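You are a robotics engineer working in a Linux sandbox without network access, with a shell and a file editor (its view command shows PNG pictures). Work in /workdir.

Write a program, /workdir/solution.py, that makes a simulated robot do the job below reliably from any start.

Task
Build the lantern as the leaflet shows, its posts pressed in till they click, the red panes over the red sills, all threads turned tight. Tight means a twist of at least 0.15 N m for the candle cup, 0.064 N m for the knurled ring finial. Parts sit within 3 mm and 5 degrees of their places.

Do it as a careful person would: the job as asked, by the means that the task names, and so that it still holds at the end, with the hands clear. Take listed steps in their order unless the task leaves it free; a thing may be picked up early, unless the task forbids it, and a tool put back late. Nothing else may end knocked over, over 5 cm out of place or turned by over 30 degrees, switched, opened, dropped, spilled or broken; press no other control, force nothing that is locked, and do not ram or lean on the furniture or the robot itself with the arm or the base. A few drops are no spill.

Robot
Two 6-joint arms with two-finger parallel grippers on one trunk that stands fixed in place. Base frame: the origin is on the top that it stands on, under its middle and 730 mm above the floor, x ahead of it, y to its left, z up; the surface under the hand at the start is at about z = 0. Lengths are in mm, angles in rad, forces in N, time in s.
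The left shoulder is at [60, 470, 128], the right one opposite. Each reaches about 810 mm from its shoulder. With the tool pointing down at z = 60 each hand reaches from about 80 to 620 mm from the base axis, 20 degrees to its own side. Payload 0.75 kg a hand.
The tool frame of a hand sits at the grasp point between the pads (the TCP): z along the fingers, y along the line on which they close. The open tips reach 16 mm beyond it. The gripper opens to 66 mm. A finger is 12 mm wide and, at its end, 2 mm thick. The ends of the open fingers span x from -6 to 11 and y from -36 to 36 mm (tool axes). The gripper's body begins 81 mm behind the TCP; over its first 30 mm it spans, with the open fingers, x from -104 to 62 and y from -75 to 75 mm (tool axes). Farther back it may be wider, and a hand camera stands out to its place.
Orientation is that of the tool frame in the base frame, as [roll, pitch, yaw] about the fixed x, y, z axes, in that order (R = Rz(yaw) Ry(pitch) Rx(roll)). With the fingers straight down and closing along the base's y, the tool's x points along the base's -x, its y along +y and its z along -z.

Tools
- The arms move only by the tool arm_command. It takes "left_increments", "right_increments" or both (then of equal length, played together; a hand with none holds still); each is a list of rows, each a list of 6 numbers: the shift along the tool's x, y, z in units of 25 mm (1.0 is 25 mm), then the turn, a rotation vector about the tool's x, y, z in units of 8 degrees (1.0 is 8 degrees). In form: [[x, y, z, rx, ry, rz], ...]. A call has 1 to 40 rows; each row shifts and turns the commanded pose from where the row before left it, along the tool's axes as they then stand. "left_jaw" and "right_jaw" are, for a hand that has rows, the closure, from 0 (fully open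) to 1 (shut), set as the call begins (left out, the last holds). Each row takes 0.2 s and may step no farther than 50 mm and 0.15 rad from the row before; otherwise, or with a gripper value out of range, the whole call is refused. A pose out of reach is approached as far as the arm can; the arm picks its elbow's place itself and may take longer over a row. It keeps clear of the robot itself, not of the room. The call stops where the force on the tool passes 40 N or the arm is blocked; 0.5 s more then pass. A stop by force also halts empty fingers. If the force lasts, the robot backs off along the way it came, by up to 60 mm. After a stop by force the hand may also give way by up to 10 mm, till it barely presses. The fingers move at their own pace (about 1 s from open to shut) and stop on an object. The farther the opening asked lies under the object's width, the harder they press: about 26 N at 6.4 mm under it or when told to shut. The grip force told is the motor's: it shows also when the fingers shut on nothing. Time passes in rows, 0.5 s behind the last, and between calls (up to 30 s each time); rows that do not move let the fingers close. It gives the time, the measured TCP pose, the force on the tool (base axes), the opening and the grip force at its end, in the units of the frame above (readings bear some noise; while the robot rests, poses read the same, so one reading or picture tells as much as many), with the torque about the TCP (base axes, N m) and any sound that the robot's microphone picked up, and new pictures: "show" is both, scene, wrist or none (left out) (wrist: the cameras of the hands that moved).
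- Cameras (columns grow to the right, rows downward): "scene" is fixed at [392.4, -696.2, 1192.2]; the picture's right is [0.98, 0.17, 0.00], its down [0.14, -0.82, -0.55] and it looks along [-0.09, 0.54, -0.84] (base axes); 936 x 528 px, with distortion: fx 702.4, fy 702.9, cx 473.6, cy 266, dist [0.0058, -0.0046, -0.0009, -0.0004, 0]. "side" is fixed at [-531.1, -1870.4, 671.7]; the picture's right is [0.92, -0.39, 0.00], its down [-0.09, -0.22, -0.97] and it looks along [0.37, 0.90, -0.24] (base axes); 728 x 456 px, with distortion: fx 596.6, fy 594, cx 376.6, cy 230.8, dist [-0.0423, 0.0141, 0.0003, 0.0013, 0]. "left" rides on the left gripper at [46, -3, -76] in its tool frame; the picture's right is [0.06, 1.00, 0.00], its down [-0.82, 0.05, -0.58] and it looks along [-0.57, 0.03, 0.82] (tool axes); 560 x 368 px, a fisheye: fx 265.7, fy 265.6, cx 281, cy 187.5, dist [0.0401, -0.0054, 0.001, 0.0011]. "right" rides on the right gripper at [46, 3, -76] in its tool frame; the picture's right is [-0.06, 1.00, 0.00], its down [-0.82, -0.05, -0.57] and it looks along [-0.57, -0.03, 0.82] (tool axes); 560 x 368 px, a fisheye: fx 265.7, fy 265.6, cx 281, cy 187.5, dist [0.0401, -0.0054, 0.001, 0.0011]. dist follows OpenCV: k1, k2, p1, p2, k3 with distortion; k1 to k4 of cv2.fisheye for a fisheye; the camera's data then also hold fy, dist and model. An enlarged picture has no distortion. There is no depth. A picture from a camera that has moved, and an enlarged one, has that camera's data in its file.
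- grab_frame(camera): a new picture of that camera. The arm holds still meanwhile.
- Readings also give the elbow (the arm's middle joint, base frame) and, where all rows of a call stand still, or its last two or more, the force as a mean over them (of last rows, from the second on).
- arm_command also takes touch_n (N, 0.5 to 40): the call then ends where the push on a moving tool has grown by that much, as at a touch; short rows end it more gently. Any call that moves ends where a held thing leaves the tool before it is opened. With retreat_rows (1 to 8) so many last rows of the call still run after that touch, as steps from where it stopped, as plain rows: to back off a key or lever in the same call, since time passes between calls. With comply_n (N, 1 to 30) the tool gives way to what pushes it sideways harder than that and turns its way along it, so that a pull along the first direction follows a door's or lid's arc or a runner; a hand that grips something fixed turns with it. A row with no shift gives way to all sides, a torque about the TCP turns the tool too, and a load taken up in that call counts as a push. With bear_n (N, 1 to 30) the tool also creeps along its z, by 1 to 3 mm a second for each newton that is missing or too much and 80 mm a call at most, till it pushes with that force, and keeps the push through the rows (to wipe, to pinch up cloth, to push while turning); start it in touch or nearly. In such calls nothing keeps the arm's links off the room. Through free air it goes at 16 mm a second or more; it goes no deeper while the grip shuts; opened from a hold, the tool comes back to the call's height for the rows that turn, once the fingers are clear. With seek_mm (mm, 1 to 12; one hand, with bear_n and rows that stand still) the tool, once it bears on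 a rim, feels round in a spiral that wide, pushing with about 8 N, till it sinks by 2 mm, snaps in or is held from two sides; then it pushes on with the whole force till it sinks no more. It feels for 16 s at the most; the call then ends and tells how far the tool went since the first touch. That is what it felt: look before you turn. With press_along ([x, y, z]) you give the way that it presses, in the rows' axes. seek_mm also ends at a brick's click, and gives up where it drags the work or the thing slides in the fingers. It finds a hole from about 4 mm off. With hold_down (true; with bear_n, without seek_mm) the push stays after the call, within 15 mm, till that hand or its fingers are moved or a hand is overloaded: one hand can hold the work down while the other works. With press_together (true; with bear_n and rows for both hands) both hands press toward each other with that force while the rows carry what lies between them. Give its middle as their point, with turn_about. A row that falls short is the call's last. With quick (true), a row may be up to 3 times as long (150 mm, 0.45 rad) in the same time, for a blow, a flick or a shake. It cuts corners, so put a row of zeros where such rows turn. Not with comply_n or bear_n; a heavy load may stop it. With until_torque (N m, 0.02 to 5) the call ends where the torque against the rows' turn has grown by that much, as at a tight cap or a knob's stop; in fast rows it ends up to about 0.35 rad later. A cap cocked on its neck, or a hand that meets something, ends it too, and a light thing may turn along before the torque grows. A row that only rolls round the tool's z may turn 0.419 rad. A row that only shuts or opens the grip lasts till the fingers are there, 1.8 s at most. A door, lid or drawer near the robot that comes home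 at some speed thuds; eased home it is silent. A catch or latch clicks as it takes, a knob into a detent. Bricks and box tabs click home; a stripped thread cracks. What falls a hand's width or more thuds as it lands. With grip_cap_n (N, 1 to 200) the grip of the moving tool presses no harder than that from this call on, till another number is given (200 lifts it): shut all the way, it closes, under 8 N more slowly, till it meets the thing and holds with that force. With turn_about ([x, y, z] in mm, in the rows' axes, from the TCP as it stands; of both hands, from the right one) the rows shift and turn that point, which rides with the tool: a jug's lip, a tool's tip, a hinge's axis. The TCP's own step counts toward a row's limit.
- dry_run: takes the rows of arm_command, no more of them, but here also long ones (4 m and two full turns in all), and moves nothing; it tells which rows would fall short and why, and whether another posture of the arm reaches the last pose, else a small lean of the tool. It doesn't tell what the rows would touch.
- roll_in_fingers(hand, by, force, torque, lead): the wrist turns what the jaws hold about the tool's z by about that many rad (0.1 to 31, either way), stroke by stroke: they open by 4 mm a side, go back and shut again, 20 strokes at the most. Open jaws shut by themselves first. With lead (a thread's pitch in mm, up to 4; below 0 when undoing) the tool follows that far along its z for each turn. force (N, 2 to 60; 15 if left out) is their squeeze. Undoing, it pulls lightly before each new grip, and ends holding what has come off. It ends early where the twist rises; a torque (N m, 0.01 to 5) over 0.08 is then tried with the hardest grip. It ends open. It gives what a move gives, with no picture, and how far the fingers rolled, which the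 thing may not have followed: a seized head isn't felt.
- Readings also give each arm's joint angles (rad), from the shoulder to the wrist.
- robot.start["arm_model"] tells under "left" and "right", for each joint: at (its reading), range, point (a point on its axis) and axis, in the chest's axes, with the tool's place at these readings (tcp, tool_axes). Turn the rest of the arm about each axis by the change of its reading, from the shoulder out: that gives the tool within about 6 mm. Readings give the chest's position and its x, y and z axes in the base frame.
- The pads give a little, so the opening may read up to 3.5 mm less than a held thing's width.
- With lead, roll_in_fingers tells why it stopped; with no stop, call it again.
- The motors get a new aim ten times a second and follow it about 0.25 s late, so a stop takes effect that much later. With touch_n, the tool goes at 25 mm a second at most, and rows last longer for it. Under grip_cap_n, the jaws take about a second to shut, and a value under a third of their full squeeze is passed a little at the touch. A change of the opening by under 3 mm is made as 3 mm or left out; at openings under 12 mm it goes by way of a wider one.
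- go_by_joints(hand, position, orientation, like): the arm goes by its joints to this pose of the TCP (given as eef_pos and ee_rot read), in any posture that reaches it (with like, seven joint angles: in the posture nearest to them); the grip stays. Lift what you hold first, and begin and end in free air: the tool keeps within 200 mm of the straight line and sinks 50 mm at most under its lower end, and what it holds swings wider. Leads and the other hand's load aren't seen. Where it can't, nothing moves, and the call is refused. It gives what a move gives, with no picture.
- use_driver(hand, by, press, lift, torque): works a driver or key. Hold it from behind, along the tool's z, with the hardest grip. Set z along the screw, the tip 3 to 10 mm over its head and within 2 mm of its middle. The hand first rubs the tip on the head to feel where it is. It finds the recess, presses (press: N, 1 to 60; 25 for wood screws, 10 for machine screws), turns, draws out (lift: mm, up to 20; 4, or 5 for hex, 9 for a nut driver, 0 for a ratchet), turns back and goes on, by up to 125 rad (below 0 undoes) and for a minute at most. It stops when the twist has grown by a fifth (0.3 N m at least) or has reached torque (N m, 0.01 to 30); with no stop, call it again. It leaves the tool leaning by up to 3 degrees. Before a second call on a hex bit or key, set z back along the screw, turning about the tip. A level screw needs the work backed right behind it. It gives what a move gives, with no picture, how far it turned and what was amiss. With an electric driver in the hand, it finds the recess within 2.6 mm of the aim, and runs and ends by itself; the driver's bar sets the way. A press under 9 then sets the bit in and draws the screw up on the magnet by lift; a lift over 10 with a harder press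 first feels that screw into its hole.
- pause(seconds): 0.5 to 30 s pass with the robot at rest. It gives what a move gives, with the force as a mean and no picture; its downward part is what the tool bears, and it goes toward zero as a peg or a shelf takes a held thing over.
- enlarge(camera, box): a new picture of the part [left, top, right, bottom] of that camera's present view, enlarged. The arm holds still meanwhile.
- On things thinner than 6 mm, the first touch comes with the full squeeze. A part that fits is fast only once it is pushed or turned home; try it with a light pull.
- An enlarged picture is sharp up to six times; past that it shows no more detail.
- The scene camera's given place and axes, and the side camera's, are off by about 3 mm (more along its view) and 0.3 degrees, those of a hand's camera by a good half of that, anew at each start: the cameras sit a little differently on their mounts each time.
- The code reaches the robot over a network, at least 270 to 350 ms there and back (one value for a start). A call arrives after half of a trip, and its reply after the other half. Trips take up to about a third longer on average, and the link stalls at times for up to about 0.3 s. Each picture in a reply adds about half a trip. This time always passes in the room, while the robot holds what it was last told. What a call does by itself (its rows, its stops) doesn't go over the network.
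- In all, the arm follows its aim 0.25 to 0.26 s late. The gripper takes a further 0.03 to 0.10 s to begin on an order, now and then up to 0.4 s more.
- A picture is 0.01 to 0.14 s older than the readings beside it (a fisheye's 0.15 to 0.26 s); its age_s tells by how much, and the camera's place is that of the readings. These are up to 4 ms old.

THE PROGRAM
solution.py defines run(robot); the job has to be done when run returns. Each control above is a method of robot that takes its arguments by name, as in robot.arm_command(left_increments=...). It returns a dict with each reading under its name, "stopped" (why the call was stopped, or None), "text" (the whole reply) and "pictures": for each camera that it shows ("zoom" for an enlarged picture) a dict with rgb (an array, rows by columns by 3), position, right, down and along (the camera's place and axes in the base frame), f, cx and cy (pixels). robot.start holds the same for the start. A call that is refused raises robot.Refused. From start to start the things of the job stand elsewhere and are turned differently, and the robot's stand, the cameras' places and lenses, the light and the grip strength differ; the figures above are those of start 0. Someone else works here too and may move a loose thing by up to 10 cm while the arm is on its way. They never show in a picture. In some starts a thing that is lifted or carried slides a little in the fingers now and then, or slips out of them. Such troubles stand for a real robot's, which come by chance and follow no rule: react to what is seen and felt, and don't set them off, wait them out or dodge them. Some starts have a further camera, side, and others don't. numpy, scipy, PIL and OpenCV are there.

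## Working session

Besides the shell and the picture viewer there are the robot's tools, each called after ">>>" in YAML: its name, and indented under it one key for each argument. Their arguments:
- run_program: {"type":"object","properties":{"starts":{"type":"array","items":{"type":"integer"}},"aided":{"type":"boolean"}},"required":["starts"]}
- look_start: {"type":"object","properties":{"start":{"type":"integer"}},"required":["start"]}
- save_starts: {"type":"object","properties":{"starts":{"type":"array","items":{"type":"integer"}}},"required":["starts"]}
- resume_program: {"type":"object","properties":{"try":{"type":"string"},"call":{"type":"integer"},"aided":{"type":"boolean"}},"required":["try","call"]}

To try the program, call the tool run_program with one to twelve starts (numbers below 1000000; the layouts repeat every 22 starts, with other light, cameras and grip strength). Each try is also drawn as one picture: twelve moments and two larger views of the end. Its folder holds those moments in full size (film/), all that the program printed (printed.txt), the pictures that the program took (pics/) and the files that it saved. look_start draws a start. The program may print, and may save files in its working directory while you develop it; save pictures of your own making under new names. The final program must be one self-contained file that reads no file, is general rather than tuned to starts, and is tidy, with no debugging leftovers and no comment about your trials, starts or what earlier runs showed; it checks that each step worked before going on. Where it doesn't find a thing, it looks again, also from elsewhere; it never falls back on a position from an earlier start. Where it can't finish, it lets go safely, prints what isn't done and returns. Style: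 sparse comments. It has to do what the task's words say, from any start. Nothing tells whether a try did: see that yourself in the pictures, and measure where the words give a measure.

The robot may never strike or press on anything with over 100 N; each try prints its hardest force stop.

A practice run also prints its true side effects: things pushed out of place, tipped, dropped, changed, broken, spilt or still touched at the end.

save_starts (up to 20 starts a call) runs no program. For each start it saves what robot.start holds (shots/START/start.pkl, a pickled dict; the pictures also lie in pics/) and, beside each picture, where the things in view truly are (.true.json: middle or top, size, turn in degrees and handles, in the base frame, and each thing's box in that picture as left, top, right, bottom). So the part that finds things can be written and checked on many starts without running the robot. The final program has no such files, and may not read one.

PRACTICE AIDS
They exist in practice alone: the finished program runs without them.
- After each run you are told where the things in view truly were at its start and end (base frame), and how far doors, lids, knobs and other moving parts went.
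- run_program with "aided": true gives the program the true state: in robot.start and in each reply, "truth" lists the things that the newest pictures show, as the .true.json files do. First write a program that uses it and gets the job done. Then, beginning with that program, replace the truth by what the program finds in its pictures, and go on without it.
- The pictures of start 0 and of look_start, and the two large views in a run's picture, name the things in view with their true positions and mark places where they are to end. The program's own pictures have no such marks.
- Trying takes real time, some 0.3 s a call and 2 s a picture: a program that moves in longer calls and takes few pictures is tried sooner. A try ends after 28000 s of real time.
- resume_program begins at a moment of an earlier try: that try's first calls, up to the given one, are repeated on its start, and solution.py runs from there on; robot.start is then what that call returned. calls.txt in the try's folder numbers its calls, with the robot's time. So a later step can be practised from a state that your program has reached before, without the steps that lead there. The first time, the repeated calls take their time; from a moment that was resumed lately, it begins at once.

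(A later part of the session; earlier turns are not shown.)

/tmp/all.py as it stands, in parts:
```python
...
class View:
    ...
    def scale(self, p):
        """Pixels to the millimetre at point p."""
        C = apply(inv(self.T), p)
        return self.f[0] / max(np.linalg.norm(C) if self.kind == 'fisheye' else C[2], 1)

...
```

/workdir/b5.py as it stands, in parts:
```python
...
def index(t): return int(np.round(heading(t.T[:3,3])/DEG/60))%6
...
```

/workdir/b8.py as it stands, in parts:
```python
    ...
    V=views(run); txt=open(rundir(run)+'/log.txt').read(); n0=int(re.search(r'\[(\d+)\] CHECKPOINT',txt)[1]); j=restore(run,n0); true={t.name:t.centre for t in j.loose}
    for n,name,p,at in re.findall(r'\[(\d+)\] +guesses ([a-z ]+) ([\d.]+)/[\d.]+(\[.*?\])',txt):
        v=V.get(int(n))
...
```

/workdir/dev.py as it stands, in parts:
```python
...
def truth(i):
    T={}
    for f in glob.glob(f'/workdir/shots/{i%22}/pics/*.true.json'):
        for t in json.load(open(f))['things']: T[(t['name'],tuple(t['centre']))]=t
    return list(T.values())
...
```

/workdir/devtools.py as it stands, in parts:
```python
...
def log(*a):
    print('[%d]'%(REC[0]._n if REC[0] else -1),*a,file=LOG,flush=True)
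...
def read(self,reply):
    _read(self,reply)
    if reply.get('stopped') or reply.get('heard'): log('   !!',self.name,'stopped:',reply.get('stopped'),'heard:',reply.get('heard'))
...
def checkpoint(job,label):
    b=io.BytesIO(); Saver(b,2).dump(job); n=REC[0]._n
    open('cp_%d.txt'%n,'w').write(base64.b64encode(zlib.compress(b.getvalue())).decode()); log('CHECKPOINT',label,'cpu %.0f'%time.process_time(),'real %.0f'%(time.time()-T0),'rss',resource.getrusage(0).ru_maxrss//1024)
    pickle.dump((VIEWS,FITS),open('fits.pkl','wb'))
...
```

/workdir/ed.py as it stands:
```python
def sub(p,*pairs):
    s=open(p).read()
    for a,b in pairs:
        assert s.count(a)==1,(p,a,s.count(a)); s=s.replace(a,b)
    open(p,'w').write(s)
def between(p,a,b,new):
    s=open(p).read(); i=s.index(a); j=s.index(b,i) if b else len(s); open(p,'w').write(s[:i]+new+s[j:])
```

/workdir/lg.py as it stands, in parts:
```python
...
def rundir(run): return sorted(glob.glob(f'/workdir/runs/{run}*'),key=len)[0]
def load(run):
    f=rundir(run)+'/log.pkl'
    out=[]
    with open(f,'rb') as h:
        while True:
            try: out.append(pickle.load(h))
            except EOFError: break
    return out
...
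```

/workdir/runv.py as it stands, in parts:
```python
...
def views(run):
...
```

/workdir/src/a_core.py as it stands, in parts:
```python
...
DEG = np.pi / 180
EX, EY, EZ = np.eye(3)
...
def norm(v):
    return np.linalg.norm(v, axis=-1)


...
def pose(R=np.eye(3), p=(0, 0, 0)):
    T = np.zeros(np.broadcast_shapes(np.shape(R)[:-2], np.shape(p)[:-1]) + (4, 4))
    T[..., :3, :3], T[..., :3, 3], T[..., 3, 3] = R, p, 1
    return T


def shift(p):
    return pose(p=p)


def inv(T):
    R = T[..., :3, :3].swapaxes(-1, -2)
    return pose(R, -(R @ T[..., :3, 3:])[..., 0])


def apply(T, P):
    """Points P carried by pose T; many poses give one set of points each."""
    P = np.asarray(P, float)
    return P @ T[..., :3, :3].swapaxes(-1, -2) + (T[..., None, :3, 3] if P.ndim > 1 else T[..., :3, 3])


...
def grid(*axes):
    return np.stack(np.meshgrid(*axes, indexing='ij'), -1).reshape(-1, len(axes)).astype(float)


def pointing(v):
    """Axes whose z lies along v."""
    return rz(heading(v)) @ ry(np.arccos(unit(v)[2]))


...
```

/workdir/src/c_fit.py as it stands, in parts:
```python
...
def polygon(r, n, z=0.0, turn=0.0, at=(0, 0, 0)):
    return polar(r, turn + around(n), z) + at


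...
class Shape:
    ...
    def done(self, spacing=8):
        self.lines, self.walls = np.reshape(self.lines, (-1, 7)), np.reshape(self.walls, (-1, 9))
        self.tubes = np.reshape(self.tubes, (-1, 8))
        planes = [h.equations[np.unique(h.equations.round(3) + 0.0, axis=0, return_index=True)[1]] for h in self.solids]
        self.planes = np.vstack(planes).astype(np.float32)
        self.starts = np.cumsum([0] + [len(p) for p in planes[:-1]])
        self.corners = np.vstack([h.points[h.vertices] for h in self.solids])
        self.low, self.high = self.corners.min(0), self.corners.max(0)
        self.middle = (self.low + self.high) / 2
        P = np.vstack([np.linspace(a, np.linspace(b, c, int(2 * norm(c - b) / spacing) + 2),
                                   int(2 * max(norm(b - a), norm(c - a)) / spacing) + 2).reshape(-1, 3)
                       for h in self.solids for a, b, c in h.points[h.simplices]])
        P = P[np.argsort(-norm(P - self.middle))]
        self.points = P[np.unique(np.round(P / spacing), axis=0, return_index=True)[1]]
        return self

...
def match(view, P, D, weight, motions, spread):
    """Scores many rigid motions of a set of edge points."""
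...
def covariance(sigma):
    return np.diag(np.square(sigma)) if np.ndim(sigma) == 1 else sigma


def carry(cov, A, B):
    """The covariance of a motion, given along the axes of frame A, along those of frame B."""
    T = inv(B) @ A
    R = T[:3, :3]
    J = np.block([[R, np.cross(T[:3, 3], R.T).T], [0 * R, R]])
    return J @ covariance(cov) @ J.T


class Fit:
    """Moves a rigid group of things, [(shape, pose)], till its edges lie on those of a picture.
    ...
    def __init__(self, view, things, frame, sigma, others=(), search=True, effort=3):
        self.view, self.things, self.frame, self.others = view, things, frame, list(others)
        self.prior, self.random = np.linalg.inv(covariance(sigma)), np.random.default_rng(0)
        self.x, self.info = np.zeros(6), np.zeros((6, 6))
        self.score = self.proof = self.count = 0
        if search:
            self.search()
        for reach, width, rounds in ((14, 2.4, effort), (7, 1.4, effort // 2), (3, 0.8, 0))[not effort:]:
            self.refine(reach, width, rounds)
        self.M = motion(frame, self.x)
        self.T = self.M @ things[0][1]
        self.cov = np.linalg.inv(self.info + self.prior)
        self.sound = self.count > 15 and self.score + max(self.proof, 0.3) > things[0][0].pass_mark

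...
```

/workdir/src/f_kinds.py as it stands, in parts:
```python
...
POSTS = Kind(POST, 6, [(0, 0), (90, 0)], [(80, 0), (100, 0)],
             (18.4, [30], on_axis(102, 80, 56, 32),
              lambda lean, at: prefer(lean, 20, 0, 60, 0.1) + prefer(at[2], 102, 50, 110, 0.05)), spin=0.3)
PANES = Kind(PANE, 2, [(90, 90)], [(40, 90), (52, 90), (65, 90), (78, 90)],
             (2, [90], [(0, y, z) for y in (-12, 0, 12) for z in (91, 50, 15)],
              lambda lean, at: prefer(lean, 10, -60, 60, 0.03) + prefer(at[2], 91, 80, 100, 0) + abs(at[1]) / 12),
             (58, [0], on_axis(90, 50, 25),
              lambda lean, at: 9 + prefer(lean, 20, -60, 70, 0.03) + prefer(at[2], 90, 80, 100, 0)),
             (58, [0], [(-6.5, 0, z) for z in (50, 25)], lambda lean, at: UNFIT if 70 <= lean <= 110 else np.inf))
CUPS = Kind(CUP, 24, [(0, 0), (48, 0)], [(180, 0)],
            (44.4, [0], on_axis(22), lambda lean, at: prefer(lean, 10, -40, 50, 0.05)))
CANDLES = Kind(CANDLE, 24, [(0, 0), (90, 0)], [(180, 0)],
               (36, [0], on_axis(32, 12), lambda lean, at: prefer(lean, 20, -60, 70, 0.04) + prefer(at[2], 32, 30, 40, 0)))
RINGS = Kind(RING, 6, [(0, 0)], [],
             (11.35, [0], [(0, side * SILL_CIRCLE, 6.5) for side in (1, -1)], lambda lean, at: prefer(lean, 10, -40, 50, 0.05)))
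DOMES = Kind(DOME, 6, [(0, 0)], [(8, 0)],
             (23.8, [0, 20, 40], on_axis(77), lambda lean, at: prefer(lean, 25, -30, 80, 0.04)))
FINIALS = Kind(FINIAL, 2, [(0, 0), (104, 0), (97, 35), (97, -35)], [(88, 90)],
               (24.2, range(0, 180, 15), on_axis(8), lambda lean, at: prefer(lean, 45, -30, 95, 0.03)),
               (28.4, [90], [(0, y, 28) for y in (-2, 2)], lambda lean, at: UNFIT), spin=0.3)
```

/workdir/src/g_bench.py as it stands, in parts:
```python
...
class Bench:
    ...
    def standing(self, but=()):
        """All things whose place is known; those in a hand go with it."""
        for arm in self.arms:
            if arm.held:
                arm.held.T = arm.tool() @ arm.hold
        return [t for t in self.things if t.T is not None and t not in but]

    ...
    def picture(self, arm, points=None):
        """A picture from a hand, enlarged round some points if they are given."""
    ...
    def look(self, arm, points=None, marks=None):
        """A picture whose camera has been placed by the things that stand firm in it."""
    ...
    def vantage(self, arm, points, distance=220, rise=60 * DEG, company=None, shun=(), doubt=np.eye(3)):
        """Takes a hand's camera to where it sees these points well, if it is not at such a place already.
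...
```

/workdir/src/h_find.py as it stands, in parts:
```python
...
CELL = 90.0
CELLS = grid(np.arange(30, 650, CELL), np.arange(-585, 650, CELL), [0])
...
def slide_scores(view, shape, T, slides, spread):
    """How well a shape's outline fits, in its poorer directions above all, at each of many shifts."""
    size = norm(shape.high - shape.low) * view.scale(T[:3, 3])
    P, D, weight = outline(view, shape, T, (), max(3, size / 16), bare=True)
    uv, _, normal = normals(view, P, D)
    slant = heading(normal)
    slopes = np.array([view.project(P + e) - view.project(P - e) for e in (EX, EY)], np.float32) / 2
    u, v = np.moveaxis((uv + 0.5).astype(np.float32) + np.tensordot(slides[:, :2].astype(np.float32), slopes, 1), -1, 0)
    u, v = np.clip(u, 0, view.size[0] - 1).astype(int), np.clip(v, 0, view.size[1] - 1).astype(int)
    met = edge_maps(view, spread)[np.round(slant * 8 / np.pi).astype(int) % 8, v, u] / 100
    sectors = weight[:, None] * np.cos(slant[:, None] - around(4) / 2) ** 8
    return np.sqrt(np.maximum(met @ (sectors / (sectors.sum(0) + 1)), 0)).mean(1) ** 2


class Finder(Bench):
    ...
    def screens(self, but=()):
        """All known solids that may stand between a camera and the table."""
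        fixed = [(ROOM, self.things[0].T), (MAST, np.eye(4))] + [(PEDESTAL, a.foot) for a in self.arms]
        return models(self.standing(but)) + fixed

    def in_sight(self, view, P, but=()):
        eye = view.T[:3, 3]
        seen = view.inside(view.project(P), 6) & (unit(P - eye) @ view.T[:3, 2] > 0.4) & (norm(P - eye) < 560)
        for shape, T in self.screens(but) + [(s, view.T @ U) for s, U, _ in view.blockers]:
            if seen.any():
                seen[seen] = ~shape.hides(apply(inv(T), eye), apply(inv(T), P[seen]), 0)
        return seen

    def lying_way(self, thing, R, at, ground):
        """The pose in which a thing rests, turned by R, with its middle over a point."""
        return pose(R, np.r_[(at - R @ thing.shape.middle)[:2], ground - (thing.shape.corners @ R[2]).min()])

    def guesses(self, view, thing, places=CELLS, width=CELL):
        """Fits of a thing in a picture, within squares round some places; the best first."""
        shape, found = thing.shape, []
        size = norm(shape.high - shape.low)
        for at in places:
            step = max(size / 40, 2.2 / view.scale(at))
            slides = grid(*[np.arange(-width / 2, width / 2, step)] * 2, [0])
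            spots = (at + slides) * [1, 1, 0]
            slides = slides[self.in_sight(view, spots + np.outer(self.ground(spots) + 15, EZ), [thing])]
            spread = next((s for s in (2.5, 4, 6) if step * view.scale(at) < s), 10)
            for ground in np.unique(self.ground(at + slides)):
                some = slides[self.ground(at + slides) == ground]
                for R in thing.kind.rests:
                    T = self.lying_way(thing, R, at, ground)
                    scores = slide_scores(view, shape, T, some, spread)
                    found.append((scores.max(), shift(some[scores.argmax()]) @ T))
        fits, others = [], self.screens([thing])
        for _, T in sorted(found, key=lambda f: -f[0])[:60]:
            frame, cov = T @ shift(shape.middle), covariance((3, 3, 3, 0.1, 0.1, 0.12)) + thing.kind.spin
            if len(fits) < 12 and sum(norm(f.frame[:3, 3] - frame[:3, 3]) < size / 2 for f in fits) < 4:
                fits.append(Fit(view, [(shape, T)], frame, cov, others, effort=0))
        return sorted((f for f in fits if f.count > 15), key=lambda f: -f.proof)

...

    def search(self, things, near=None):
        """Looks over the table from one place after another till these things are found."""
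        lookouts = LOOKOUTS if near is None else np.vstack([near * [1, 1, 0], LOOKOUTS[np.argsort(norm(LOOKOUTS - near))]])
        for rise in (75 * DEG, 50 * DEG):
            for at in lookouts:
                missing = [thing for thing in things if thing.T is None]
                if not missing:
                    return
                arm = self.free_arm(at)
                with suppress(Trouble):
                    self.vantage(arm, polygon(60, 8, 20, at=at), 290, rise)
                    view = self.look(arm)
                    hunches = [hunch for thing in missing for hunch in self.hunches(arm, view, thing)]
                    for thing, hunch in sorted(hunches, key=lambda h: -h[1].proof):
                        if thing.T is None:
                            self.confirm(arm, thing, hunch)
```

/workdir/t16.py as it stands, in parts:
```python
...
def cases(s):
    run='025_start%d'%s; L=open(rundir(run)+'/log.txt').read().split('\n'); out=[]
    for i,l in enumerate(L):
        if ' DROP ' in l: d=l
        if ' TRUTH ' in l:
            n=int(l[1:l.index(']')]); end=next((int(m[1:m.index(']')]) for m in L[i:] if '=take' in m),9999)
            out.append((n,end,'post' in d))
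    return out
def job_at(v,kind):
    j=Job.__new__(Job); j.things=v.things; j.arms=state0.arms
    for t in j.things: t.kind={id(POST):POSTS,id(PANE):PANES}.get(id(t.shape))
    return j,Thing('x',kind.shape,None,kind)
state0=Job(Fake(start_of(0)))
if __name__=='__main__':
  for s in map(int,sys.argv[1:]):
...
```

View /workdir/v/a.png

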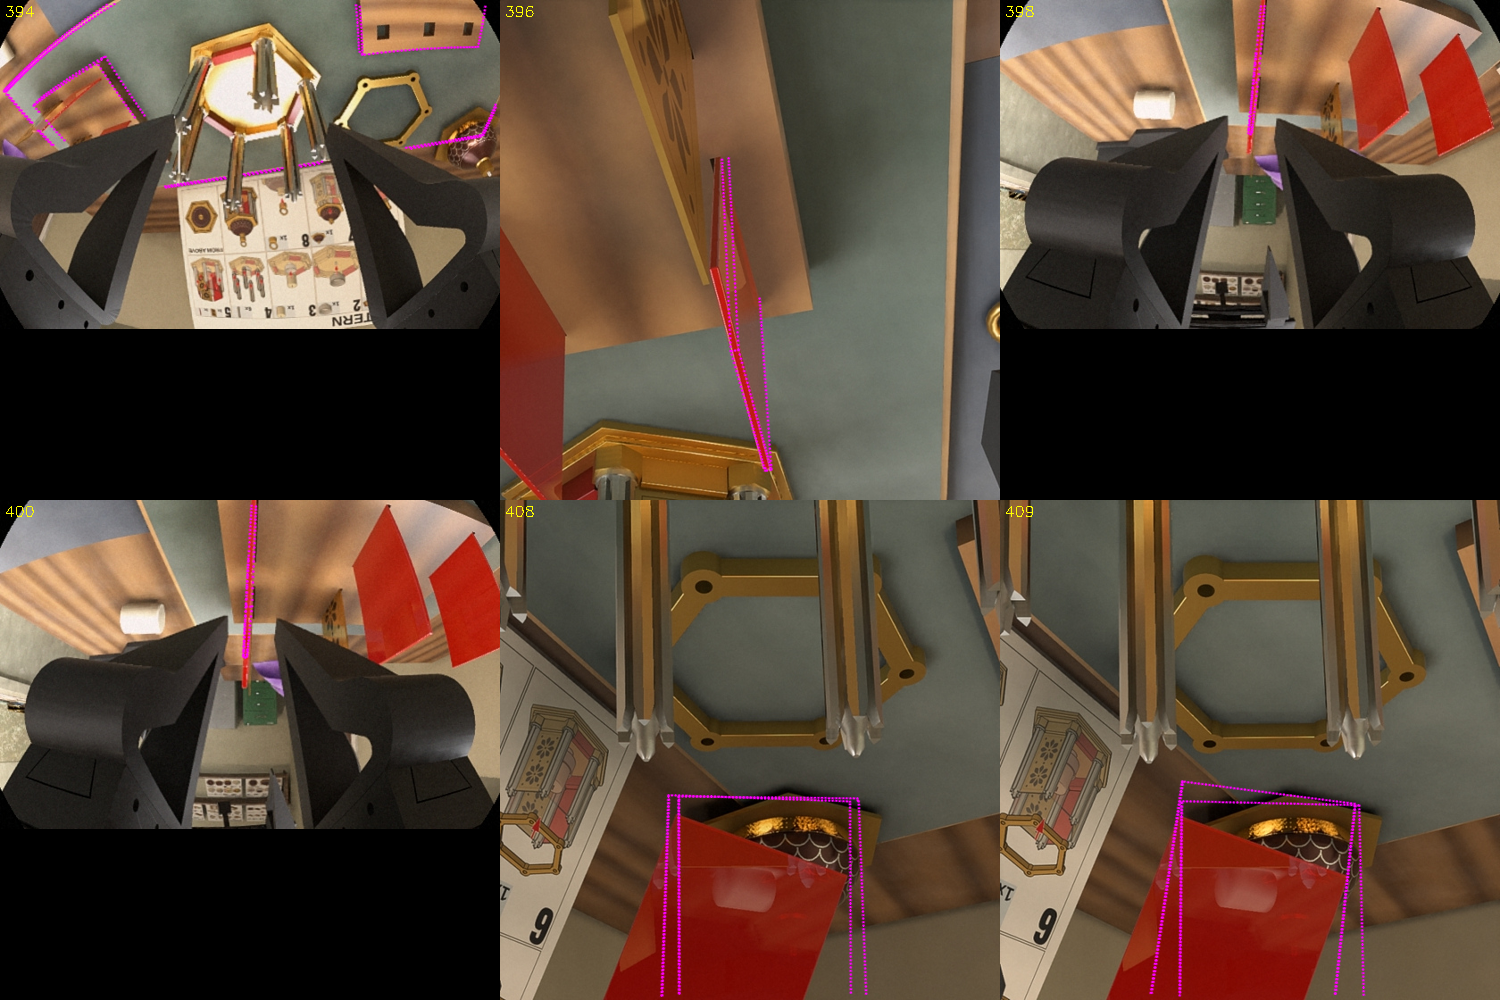

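```bash
cd /workdir && export OMP_NUM_THREADS=1 OPENBLAS_NUM_THREADS=1; python - <<'E'
from ed import *
between('src/h_find.py','    def guesses(','    def search(','''    def resting_poses(self, view, thing, places, width):
        """Poses in which a thing may rest within squares round some places; those that suit a picture best come first."""
        shape, found = thing.shape, []
        for at in places:
            step = max(shape.size / 40, 2.2 / view.scale(at))
            slides = grid(*[np.arange(-width / 2, width / 2, step)] * 2, [0])
            spots = (at + slides) * [1, 1, 0]
            slides = slides[self.in_sight(view, spots + np.outer(self.ground(spots) + 15, EZ), [thing])]
            spread = next((s for s in (2.5, 4, 6) if step * view.scale(at) < s), 10)
            for ground in np.unique(self.ground(at + slides)):
                some = slides[self.ground(at + slides) == ground]
                for R in thing.kind.rests:
                    T = self.lying_way(thing, R, at, ground)
                    scores = slide_scores(view, shape, T, some, spread)
                    found.append((scores.max(), shift(some[scores.argmax()]) @ T))
        return [T for _, T in sorted(found, key=lambda f: -f[0])[:80]]

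    def guesses(self, view, thing, poses, crowd=4):
        """Fits of a thing from some of these poses, at most crowd of them at one place; the best first."""
        shape, fits, others = thing.shape, [], self.screens([thing])
        for T in poses:
            frame = T @ shift(shape.middle)
            near = [f.frame for f in fits if norm(f.frame[:3, 3] - frame[:3, 3]) < shape.size / 2]
            if len(fits) < 14 and len(near) < crowd and sum(F[:3, 2] @ T[:3, 2] > 0 for F in near) < 0.7 * crowd:
                propped = carry([0, 0, shape.size / 20, 0, 0, 0], pose(pointing(apply(inv(frame), view.T[:3, 3]))), np.eye(4))
                cov = covariance((3, 3, 3, 0.1, 0.1, 0.12)) + thing.kind.spin + propped
                fits.append(Fit(view, [(shape, T)], frame, cov, others, effort=0))
        return sorted((f for f in fits if f.count > 15 and not self.taken(f.centre)), key=lambda f: -f.merit)

    def closer(self, arm, thing, T):
        """Fits of a thing near pose T in an enlarged picture."""
        at = apply(T, thing.shape.middle)
        view = self.picture(arm, at + np.vstack([1.3 * (apply(T, thing.shape.corners) - at), polygon(40, 8)]))
        return self.guesses(view, thing, [T] + self.resting_poses(view, thing, [at], 30), 8)

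    def taken(self, at):
        return any(t.kind and norm(t.centre - at) < 20 for t in self.standing())

    def hunches(self, arm, view, thing):
        """Likely finds of a thing in a hand's picture that also stand up in enlarged ones."""
        tried, found = [], []
        for guess in self.guesses(view, thing, self.resting_poses(view, thing, CELLS, CELL)):
            if guess.proof > 0.33 and len(tried) < 2 and all(norm(guess.centre - p) > 20 for p in tried):
                tried.append(guess.centre)
                fits = self.closer(arm, thing, guess.T)
                if fits and fits[0].proof > 0.4:
                    found.append((thing, fits))
        return found

    def agreed(self, thing, first, second):
        """Of the fits in two pictures, the one that holds best in both: its merit and the pose that they agree on."""
        found, others = [], self.screens([thing])
        for fits, view in ((first, second[0].view), (second, first[0].view)):
            for fit in fits[:3]:
                frame = fit.T @ shift(thing.shape.middle)
                cov = carry(4 * fit.cov, fit.frame, frame) + covariance(np.repeat([1.5, 0.015], 3))
                again = Fit(view, [(thing.shape, fit.T)], frame, cov, others)
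                found.append(((fit.merit + again.merit) / 2, again.T, fit, again))
        return max(found, key=lambda f: f[0])

    def confirm(self, arm, thing, hunches):
        """Accepts a find if it is borne out from another side."""
        hunch = hunches[0]
        if self.taken(hunch.centre):
            return
        self.vantage(arm, apply(hunch.T, thing.shape.corners), 240, 55 * DEG, shun=[hunch.view.T[:3, 3]])
        self.look(arm)
        fits = self.closer(arm, thing, hunch.T)
        merit, T = self.agreed(thing, hunches, fits)[:2] if fits else (0, None)
        if merit > thing.kind.mark:
            thing.T, thing.sunk = T, 0.0

''')
sub('src/h_find.py',("norm(shape.high - shape.low) * view","shape.size * view"))
sub('src/c_fit.py',("        self.middle = (self.low + self.high) / 2\n","        self.middle, self.size = (self.low + self.high) / 2, norm(self.high - self.low)\n"),
("        self.cov = np.linalg.inv(self.info + self.prior)\n","        self.centre, self.cov = apply(self.T, things[0][0].middle), np.linalg.inv(self.info + self.prior)\n        self.merit = (self.score + 2 * self.proof) / 3\n"))
E
cat > t18.py <<'E'
from t16 import *
KINDS={'post':POSTS,'pane':PANES,'cup':CUPS,'candle':CANDLES,'ring':RINGS,'dome':DOMES,'finial':FINIALS}
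def pairs(run):
    L=open(rundir(run)+'/log.txt').read().split('\n'); V=views(run); E={e['n']:e['r'].get('truth') for e in load(run)}; used=set()
    num=lambda l:int(l[1:l.index(']')]); first=next((num(l) for l in L if 'CHECKPOINT' in l or '> take' in l),0)
    G=[(i,num(l),l.split('guesses ')[1]) for i,l in enumerate(L) if ' guesses ' in l and '/' in l and num(l) in V]
    def parse(g): m=re.search(r'([\d.]+)/[\d.]+(\[.*?\])',g); return float(m[1]),np.array(eval(m[2]),float)
    for i,l in enumerate(L):
        if '> confirm' in l:
            name=' '.join(l.split()[4:]); last=max(n for k,n,g in G if k<i and not V[n].zoom)
            A=[(parse(g),n) for k,n,g in G if k<i and n>last and re.match(name+r' \d',g) and n not in used]
            B=[(parse(g),n) for k,n,g in G if i<k<i+8 and re.match(name+r' \d',g) and V[n].zoom]
            if not(A and B): continue
            a=max(A,key=lambda a:a[0][0]); b=B[0]; used|={a[1],b[1]}; short=name.split()[-1]
            tr=E[b[1]] or (truth(int(run.split('start')[1])) if b[1]<=first else None)
            if tr is None: continue
            yield short,V[a[1]],V[b[1]],a[0][1],[t for t in tr if t['name'].endswith(short) or short=='pane' in t['name']]
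if __name__=='__main__':
  for run in sys.argv[1:]:
    for name,va,vb,at,tr in pairs(run):
        j,th=job_at(vb,KINDS[name]); t0=time.time()
        F=[j.guesses(v,th,j.resting_poses(v,th,[at],30),8) for v in (va,vb)]
        if not all(F): print(run,name,'nofits'); continue
        m,T,f,g=j.agreed(th,*F); c=apply(T,th.shape.middle); t=min(tr,key=lambda t:norm(c-t['centre'])) if tr else None
        e=c-t['centre'] if t else np.full(3,999)
        print('%-6s %s %s %d/%d m %.2f (%.2f %.2f) %.2f/%.2f %.2f/%.2f'%(name,'T' if norm(e)<20 else '?' if not t else 'F',run.replace('_start','/'),va.n,vb.n,m,F[0][0].merit,F[1][0].merit,f.proof,f.score,g.proof,g.score),*((e.round().astype(int),'tilt %d/%d'%(np.arccos(T[2,2])/DEG,t.get('tilt',0))) if norm(e)<20 else (c.round().astype(int),)),flush=True)
E
(timeout 570 python t18.py 025_start{0,1,2,3,4,5,6,7,8,9,10,11} > o1.txt 2>&1 &); timeout 570 python t18.py 020_start{52,55,58,59,60,61,63,64,67,69,72,73} > o2.txt 2>&1; sleep 20; sort -k1,2 -k6,6 o2.txt | grep -v -E "^(dome|ring) +T" | cut -c1-100;  sort -k1,2 -k6,6 o2.txt | grep -E "^(dome|ring) +T" | awk '{printf "%s %s; ",$1,$6}'
```

```text
020_start52 ring nofits
020_start63 finial nofits
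020_start69 candle nofits
020_start69 finial nofits
020_start73 finial nofits
candle F 020/73 36/40 m 0.29 (0.45 0.23) 0.42/0.52 0.06/0.29 [ 177 -169   18]
candle F 020/67 28/32 m 0.31 (0.52 0.17) 0.47/0.58 0.09/0.15 [196 214  20]
candle F 020/67 41/44 m 0.32 (0.49 0.27) 0.43/0.59 0.10/0.28 [ 185 -231   16]
candle F 020/64 22/31 m 0.34 (0.53 0.42) 0.51/0.57 0.13/0.18 [207 435  27]
candle F 020/61 27/34 m 0.36 (0.51 0.31) 0.48/0.57 0.19/0.22 [189 255  16]
candle T 020/59 34/41 m 0.61 (0.64 0.57) 0.58/0.77 0.48/0.78 [0 7 1] tilt 90/90
candle T 020/67 47/50 m 0.61 (0.62 0.72) 0.66/0.83 0.39/0.75 [-10  -8   1] tilt 90/90
candle T 020/72 45/48 m 0.62 (0.60 0.71) 0.44/0.74 0.66/0.82 [-1 -1  0] tilt 90/90
candle T 020/52 35/38 m 0.65 (0.78 0.54) 0.74/0.86 0.41/0.73 [-3  2  0] tilt 90/90
candle T 020/60 38/41 m 0.66 (0.68 0.66) 0.55/0.73 0.67/0.78 [-7 -3  1] tilt 1/0
candle T 020/61 37/40 m 0.67 (0.84 0.64) 0.76/0.96 0.40/0.74 [ 4 -3 -1] tilt 90/90
candle T 020/64 44/47 m 0.72 (0.72 0.72) 0.67/0.82 0.67/0.82 [-5  2  1] tilt 0/0
candle T 020/58 32/35 m 0.73 (0.81 0.67) 0.77/0.88 0.58/0.80 [ 4  0 -1] tilt 1/0
candle T 020/63 32/37 m 0.77 (0.80 0.74) 0.69/0.84 0.77/0.87 [ 2 -3  1] tilt 0/0
candle T 020/55 38/41 m 0.78 (0.79 0.75) 0.74/0.87 0.71/0.86 [2 5 1] tilt 90/90
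candle T 020/69 46/51 m 0.78 (0.84 0.72) 0.81/0.89 0.66/0.85 [3 3 0] tilt 0/0
candle T 020/73 46/50 m 0.79 (0.82 0.76) 0.79/0.90 0.71/0.88 [2 0 1] tilt 0/0
cup    T 020/63 21/25 m 0.82 (0.78 0.86) 0.84/0.91 0.72/0.88 [ 1 -5  0] tilt 0/0
cup    T 020/55 23/27 m 0.88 (0.93 0.83) 0.91/0.97 0.79/0.90 [-1  4 -1] tilt 0/0
cup    T 020/58 23/27 m 0.88 (0.95 0.82) 0.79/0.89 0.93/0.98 [8 1 1] tilt 0/0
cup    T 020/67 22/25 m 0.88 (0.91 0.86) 0.83/0.92 0.88/0.94 [ -4 -10   0] tilt 0/0
cup    T 020/72 26/32 m 0.88 (0.90 0.86) 0.88/0.96 0.83/0.93 [ 2  0 -2] tilt 0/0
cup    T 020/59 25/30 m 0.89 (0.89 0.89) 0.87/0.93 0.87/0.91 [1 7 2] tilt 0/0
cup    T 020/69 12/21 m 0.89 (0.90 0.88) 0.87/0.92 0.89/0.93 [0 2 1] tilt 0/0
cup    T 020/52 22/25 m 0.90 (0.88 0.91) 0.89/0.95 0.87/0.92 [-4  3  0] tilt 0/0
cup    T 020/60 24/30 m 0.91 (0.88 0.94) 0.92/0.98 0.86/0.92 [-11  -4   1] tilt 0/0
cup    T 020/61 20/23 m 0.91 (0.91 0.90) 0.89/0.96 0.88/0.95 [ 6 -1  0] tilt 0/0
cup    T 020/64 23/29 m 0.91 (0.91 0.92) 0.90/0.97 0.88/0.96 [-3  3  1] tilt 0/0
cup    T 020/73 23/27 m 0.92 (0.93 0.92) 0.89/0.98 0.91/0.98 [3 1 0] tilt 45/46
finial ? 020/72 12/22 m 0.34 (0.48 0.33) 0.43/0.57 0.18/0.25 [392 440  21]
finial ? 020/52 29/32 m 0.62 (0.53 0.72) 0.50/0.58 0.68/0.79 [246   7  23]
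finial ? 020/67 35/38 m 0.64 (0.55 0.71) 0.65/0.84 0.52/0.66 [227 -48  22]
finial ? 020/55 32/35 m 0.66 (0.67 0.63) 0.65/0.71 0.61/0.72 [138 -56  15]
finial ? 020/61 28/31 m 0.68 (0.59 0.75) 0.71/0.84 0.55/0.73 [281 -81  21]
finial ? 020/60 26/33 m 0.69 (0.70 0.67) 0.67/0.76 0.66/0.70 [184 181  21]
finial ? 020/72 36/39 m 0.69 (0.64 0.75) 0.73/0.79 0.59/0.70 [209 117  21]
finial ? 020/59 35/38 m 0.70 (0.70 0.71) 0.68/0.77 0.66/0.75 [244  -1  23]
finial ? 020/64 36/39 m 0.73 (0.73 0.72) 0.70/0.77 0.71/0.77 [215 165  22]
finial ? 020/58 38/41 m 0.75 (0.74 0.77) 0.75/0.82 0.71/0.79 [ 279 -132   24]
dome 0.78; dome 0.80; dome 0.80; dome 0.82; dome 0.83; dome 0.83; dome 0.84; dome 0.85; dome 0.85; dome 0.86; dome 0.90; ring 0.85; ring 0.88; ring 0.89; ring 0.89; ring 0.90; ring 0.91; ring 0.91; ring 0.91; ring 0.91; ring 0.92; ring 0.92; 
```

```bash
cd /workdir && pgrep -f t18.py; sleep 60; sort -k1,2 -k6,6 o1.txt | cut -c1-100 | awk '$2=="F"&&$6<0.42{n++;next}{print}END{print n" more F"}'; grep -E "confirm.*finial|guesses finial" runs/020_start{63,69,73}/log.txt | cut -c1-130 | grep -A1 confirm
```

```text
21120
21122
025_start9 post nofits
pane   F 025/4 643/647 m 0.42 (0.62 0.59) 0.36/0.51 0.37/0.56 [ 214 -330   19]
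pane   F 025/4 709/712 m 0.42 (0.69 0.26) 0.62/0.83 0.12/0.20 [ 528 -153   27]
pane   F 025/4 703/706 m 0.44 (0.56 0.46) 0.43/0.78 0.30/0.37 [560 146  22]
pane   F 025/5 499/502 m 0.48 (0.51 0.58) 0.42/0.58 0.41/0.61 [ 240 -307   14]
pane   F 025/5 479/482 m 0.52 (0.59 0.65) 0.52/0.68 0.42/0.56 [574 163  21]
pane   F 025/5 533/537 m 0.53 (0.63 0.75) 0.55/0.75 0.36/0.61 [ 237 -305   16]
pane   F 025/5 551/558 m 0.53 (0.67 0.60) 0.41/0.55 0.53/0.73 [ 241 -308   15]
pane   F 025/5 552/555 m 0.54 (0.61 0.77) 0.59/0.73 0.38/0.56 [ 261 -330   11]
pane   F 025/4 716/719 m 0.55 (0.68 0.52) 0.47/0.63 0.54/0.66 [ 235 -129   32]
pane   F 025/5 515/519 m 0.68 (0.63 0.75) 0.71/0.81 0.55/0.75 [ 237 -304   15]
pane   T 025/5 389/393 m 0.85 (0.89 0.81) 0.77/0.89 0.83/0.99 [ 1 -3 -1] tilt 70/110
pane   T 025/5 595/599 m 0.91 (0.88 0.92) 0.85/0.96 0.90/0.99 [ 0 -4 -1] tilt 89/90
post   F 025/8 410/413 m 0.42 (0.57 0.35) 0.52/0.65 0.26/0.28 [389 139  71]
post   T 025/8 494/497 m 0.58 (0.60 0.54) 0.32/0.72 0.66/0.82 [-4  0 -2] tilt 83/104
post   T 025/5 222/225 m 0.60 (0.51 0.61) 0.46/0.79 0.55/0.79 [ 3 -3  1] tilt 96/97
post   T 025/7 513/516 m 0.62 (0.69 0.64) 0.54/0.83 0.53/0.79 [-2 -1 -2] tilt 91/91
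post   T 025/2 92/96 m 0.65 (0.63 0.70) 0.65/0.79 0.55/0.72 [2 1 0] tilt 96/97
post   T 025/9 154/158 m 0.69 (0.63 0.15) 0.42/0.70 0.86/0.90 [-3  1  1] tilt 0/0
post   T 025/0 229/233 m 0.70 (0.74 0.71) 0.71/0.78 0.55/0.91 [-2 -2 -1] tilt 89/91
post   T 025/4 182/185 m 0.73 (0.61 0.77) 0.68/0.92 0.62/0.87 [ 2 -7 -1] tilt 91/91
post   T 025/8 582/586 m 0.73 (0.74 0.72) 0.66/0.90 0.67/0.82 [1 3 1] tilt 90/91
post   T 025/8 523/526 m 0.75 (0.75 0.74) 0.70/0.84 0.73/0.78 [2 2 1] tilt 90/91
post   T 025/5 111/115 m 0.77 (0.63 0.83) 0.82/0.85 0.66/0.81 [ 2 -4 -1] tilt 0/0
post   T 025/3 249/253 m 0.78 (0.76 0.81) 0.71/0.88 0.77/0.86 [ 4 -1 -2] tilt 90/91
post   T 025/4 286/288 m 0.79 (0.77 0.70) 0.72/0.87 0.77/0.91 [-1 -8  0] tilt 90/91
post   T 025/7 291/294 m 0.79 (0.74 0.82) 0.67/0.89 0.79/0.91 [-3 -2  0] tilt 98/99
post   T 025/4 259/262 m 0.80 (0.82 0.73) 0.78/0.90 0.70/0.93 [ -1 -11   0] tilt 96/96
post   T 025/0 102/105 m 0.82 (0.77 0.81) 0.79/0.84 0.80/0.88 [-1  2 -1] tilt 76/76
post   T 025/2 226/229 m 0.82 (0.72 0.86) 0.85/0.87 0.75/0.85 [-1  1  0] tilt 0/0
post   T 025/8 119/123 m 0.83 (0.83 0.84) 0.82/0.85 0.81/0.88 [2 2 0] tilt 0/0
post   T 025/1 159/163 m 0.85 (0.86 0.84) 0.83/0.92 0.84/0.86 [-6  2  0] tilt 0/0
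post   T 025/5 298/301 m 0.86 (0.86 0.86) 0.85/0.87 0.85/0.88 [ 2 -4  0] tilt 0/0
post   T 025/4 91/95 m 0.91 (0.91 0.91) 0.90/0.92 0.90/0.93 [ 2 -8  1] tilt 0/0
44 more F
runs/020_start63/log.txt:[37] > confirm right finial 
runs/020_start63/log.txt:[40]    guesses finial 0.69/0.76[164, -14, 11] 0.68/0.76[164, -14, 12]
--
runs/020_start69/log.txt:[51] > confirm right finial 
runs/020_start69/log.txt:[54]    guesses finial 0.66/0.78[180, -91, 12] 0.66/0.78[180, -91, 12]
--
runs/020_start73/log.txt:[27] > confirm left finial 
runs/020_start73/log.txt:[30]    guesses finial 0.54/0.72[185, 89, 9] 0.54/0.72[185, 89, 9]
--
runs/020_start73/log.txt:[757] > confirm left finial 
runs/020_start73/log.txt:[760]    guesses finial 0.63/0.74[184, 89, 12] 0.62/0.75[184, 89, 12]
--
runs/020_start73/log.txt:[772] > confirm left finial 
runs/020_start73/log.txt:[775]    guesses finial 0.61/0.73[184, 88, 12] 0.59/0.73[184, 88, 12]
```

```bash
cd /workdir && wc -l src/*.py && cat src/h_find.py
```

```text
   111 src/a_core.py
    64 src/b_view.py
   277 src/c_fit.py
   144 src/d_parts.py
   266 src/e_arm.py
    58 src/f_kinds.py
   257 src/g_bench.py
   135 src/h_find.py
   378 src/i_hands.py
   490 src/j_job.py
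  2180 total


# ---------------------------------------------------------------- finding loose parts

CELL = 90.0
CELLS = grid(np.arange(30, 650, CELL), np.arange(-585, 650, CELL), [0])
LOOKOUTS = np.array([(440, 420, 0), (250, 440, 0), (170, 290, 0), (200, 70, 0), (170, -120, 0), (190, -350, 0),
                     (420, -330, 0), (400, -60, 0), (400, 140, 0), (420, 560, 0), (300, -520, 0), (60, 100, 0)], float)


def slide_scores(view, shape, T, slides, spread):
    """How well a shape's outline fits, in its poorer directions above all, at each of many shifts."""
    size = shape.size * view.scale(T[:3, 3])
    P, D, weight = outline(view, shape, T, (), max(3, size / 16), bare=True)
    uv, _, normal = normals(view, P, D)
    slant = heading(normal)
    slopes = np.array([view.project(P + e) - view.project(P - e) for e in (EX, EY)], np.float32) / 2
    u, v = np.moveaxis((uv + 0.5).astype(np.float32) + np.tensordot(slides[:, :2].astype(np.float32), slopes, 1), -1, 0)
    u, v = np.clip(u, 0, view.size[0] - 1).astype(int), np.clip(v, 0, view.size[1] - 1).astype(int)
    met = edge_maps(view, spread)[np.round(slant * 8 / np.pi).astype(int) % 8, v, u] / 100
    sectors = weight[:, None] * np.cos(slant[:, None] - around(4) / 2) ** 8
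    return np.sqrt(np.maximum(met @ (sectors / (sectors.sum(0) + 1)), 0)).mean(1) ** 2


class Finder(Bench):
    def ground(self, p):
        """The height of what a thing at p would lie on."""
        at, tiers = apply(inv(self.things[0].T), p)[..., :2], ((0, 0, *BOARD.high[:2], BOARD_TOP), POST_RACK, PANE_RACK)
        return sum(height * (np.abs(at - [x, y]) < [dx, dy]).all(-1) for x, y, dx, dy, height in tiers)

    def screens(self, but=()):
        """All known solids that may stand between a camera and the table."""
        fixed = [(ROOM, self.things[0].T), (MAST, np.eye(4))] + [(PEDESTAL, a.foot) for a in self.arms]
        return models(self.standing(but)) + fixed

    def in_sight(self, view, P, but=()):
        eye = view.T[:3, 3]
        seen = view.inside(view.project(P), 6) & (unit(P - eye) @ view.T[:3, 2] > 0.4) & (norm(P - eye) < 560)
        for shape, T in self.screens(but) + [(s, view.T @ U) for s, U, _ in view.blockers]:
            if seen.any():
                seen[seen] = ~shape.hides(apply(inv(T), eye), apply(inv(T), P[seen]), 0)
        return seen

    def lying_way(self, thing, R, at, ground):
        """The pose in which a thing rests, turned by R, with its middle over a point."""
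        return pose(R, np.r_[(at - R @ thing.shape.middle)[:2], ground - (thing.shape.corners @ R[2]).min()])

    def resting_poses(self, view, thing, places, width):
        """Poses in which a thing may rest within squares round some places; those that suit a picture best come first."""
        shape, found = thing.shape, []
        for at in places:
            step = max(shape.size / 40, 2.2 / view.scale(at))
            slides = grid(*[np.arange(-width / 2, width / 2, step)] * 2, [0])
            spots = (at + slides) * [1, 1, 0]
            slides = slides[self.in_sight(view, spots + np.outer(self.ground(spots) + 15, EZ), [thing])]
            spread = next((s for s in (2.5, 4, 6) if step * view.scale(at) < s), 10)
            for ground in np.unique(self.ground(at + slides)):
                some = slides[self.ground(at + slides) == ground]
                for R in thing.kind.rests:
                    T = self.lying_way(thing, R, at, ground)
                    scores = slide_scores(view, shape, T, some, spread)
                    found.append((scores.max(), shift(some[scores.argmax()]) @ T))
        return [T for _, T in sorted(found, key=lambda f: -f[0])[:80]]

    def guesses(self, view, thing, poses, crowd=4):
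        """Fits of a thing from some of these poses, at most crowd of them at one place; the best first."""
        shape, fits, others = thing.shape, [], self.screens([thing])
        for T in poses:
            frame = T @ shift(shape.middle)
            near = [f.frame for f in fits if norm(f.frame[:3, 3] - frame[:3, 3]) < shape.size / 2]
            if len(fits) < 14 and len(near) < crowd and sum(F[:3, 2] @ T[:3, 2] > 0 for F in near) < 0.7 * crowd:
                propped = carry([0, 0, shape.size / 20, 0, 0, 0], pose(pointing(apply(inv(frame), view.T[:3, 3]))), np.eye(4))
                cov = covariance((3, 3, 3, 0.1, 0.1, 0.12)) + thing.kind.spin + propped
                fits.append(Fit(view, [(shape, T)], frame, cov, others, effort=0))
        return sorted((f for f in fits if f.count > 15 and not self.taken(f.centre)), key=lambda f: -f.merit)

    def closer(self, arm, thing, T):
        """Fits of a thing near pose T in an enlarged picture."""
        at = apply(T, thing.shape.middle)
        view = self.picture(arm, at + np.vstack([1.3 * (apply(T, thing.shape.corners) - at), polygon(40, 8)]))
        return self.guesses(view, thing, [T] + self.resting_poses(view, thing, [at], 30), 8)

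    def taken(self, at):
        return any(t.kind and norm(t.centre - at) < 20 for t in self.standing())

    def hunches(self, arm, view, thing):
        """Likely finds of a thing in a hand's picture that also stand up in enlarged ones."""
        tried, found = [], []
        for guess in self.guesses(view, thing, self.resting_poses(view, thing, CELLS, CELL)):
            if guess.proof > 0.33 and len(tried) < 2 and all(norm(guess.centre - p) > 20 for p in tried):
                tried.append(guess.centre)
                fits = self.closer(arm, thing, guess.T)
                if fits and fits[0].proof > 0.4:
                    found.append((thing, fits))
        return found

    def agreed(self, thing, first, second):
        """Of the fits in two pictures, the one that holds best in both: its merit and the pose that they agree on."""
        found, others = [], self.screens([thing])
        for fits, view in ((first, second[0].view), (second, first[0].view)):
            for fit in fits[:3]:
                frame = fit.T @ shift(thing.shape.middle)
                cov = carry(4 * fit.cov, fit.frame, frame) + covariance(np.repeat([1.5, 0.015], 3))
                again = Fit(view, [(thing.shape, fit.T)], frame, cov, others)
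                found.append(((fit.merit + again.merit) / 2, again.T, fit, again))
        return max(found, key=lambda f: f[0])

    def confirm(self, arm, thing, hunches):
        """Accepts a find if it is borne out from another side."""
        hunch = hunches[0]
        if self.taken(hunch.centre):
            return
        self.vantage(arm, apply(hunch.T, thing.shape.corners), 240, 55 * DEG, shun=[hunch.view.T[:3, 3]])
        self.look(arm)
        fits = self.closer(arm, thing, hunch.T)
        merit, T = self.agreed(thing, hunches, fits)[:2] if fits else (0, None)
        if merit > thing.kind.mark:
            thing.T, thing.sunk = T, 0.0

    def search(self, things, near=None):
        """Looks over the table from one place after another till these things are found."""
        lookouts = LOOKOUTS if near is None else np.vstack([near * [1, 1, 0], LOOKOUTS[np.argsort(norm(LOOKOUTS - near))]])
        for rise in (75 * DEG, 50 * DEG):
            for at in lookouts:
                missing = [thing for thing in things if thing.T is None]
                if not missing:
                    return
                arm = self.free_arm(at)
                with suppress(Trouble):
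                    self.vantage(arm, polygon(60, 8, 20, at=at), 290, rise)
                    view = self.look(arm)
                    hunches = [hunch for thing in missing for hunch in self.hunches(arm, view, thing)]
                    for thing, hunch in sorted(hunches, key=lambda h: -h[1].proof):
                        if thing.T is None:
                            self.confirm(arm, thing, hunch)
```

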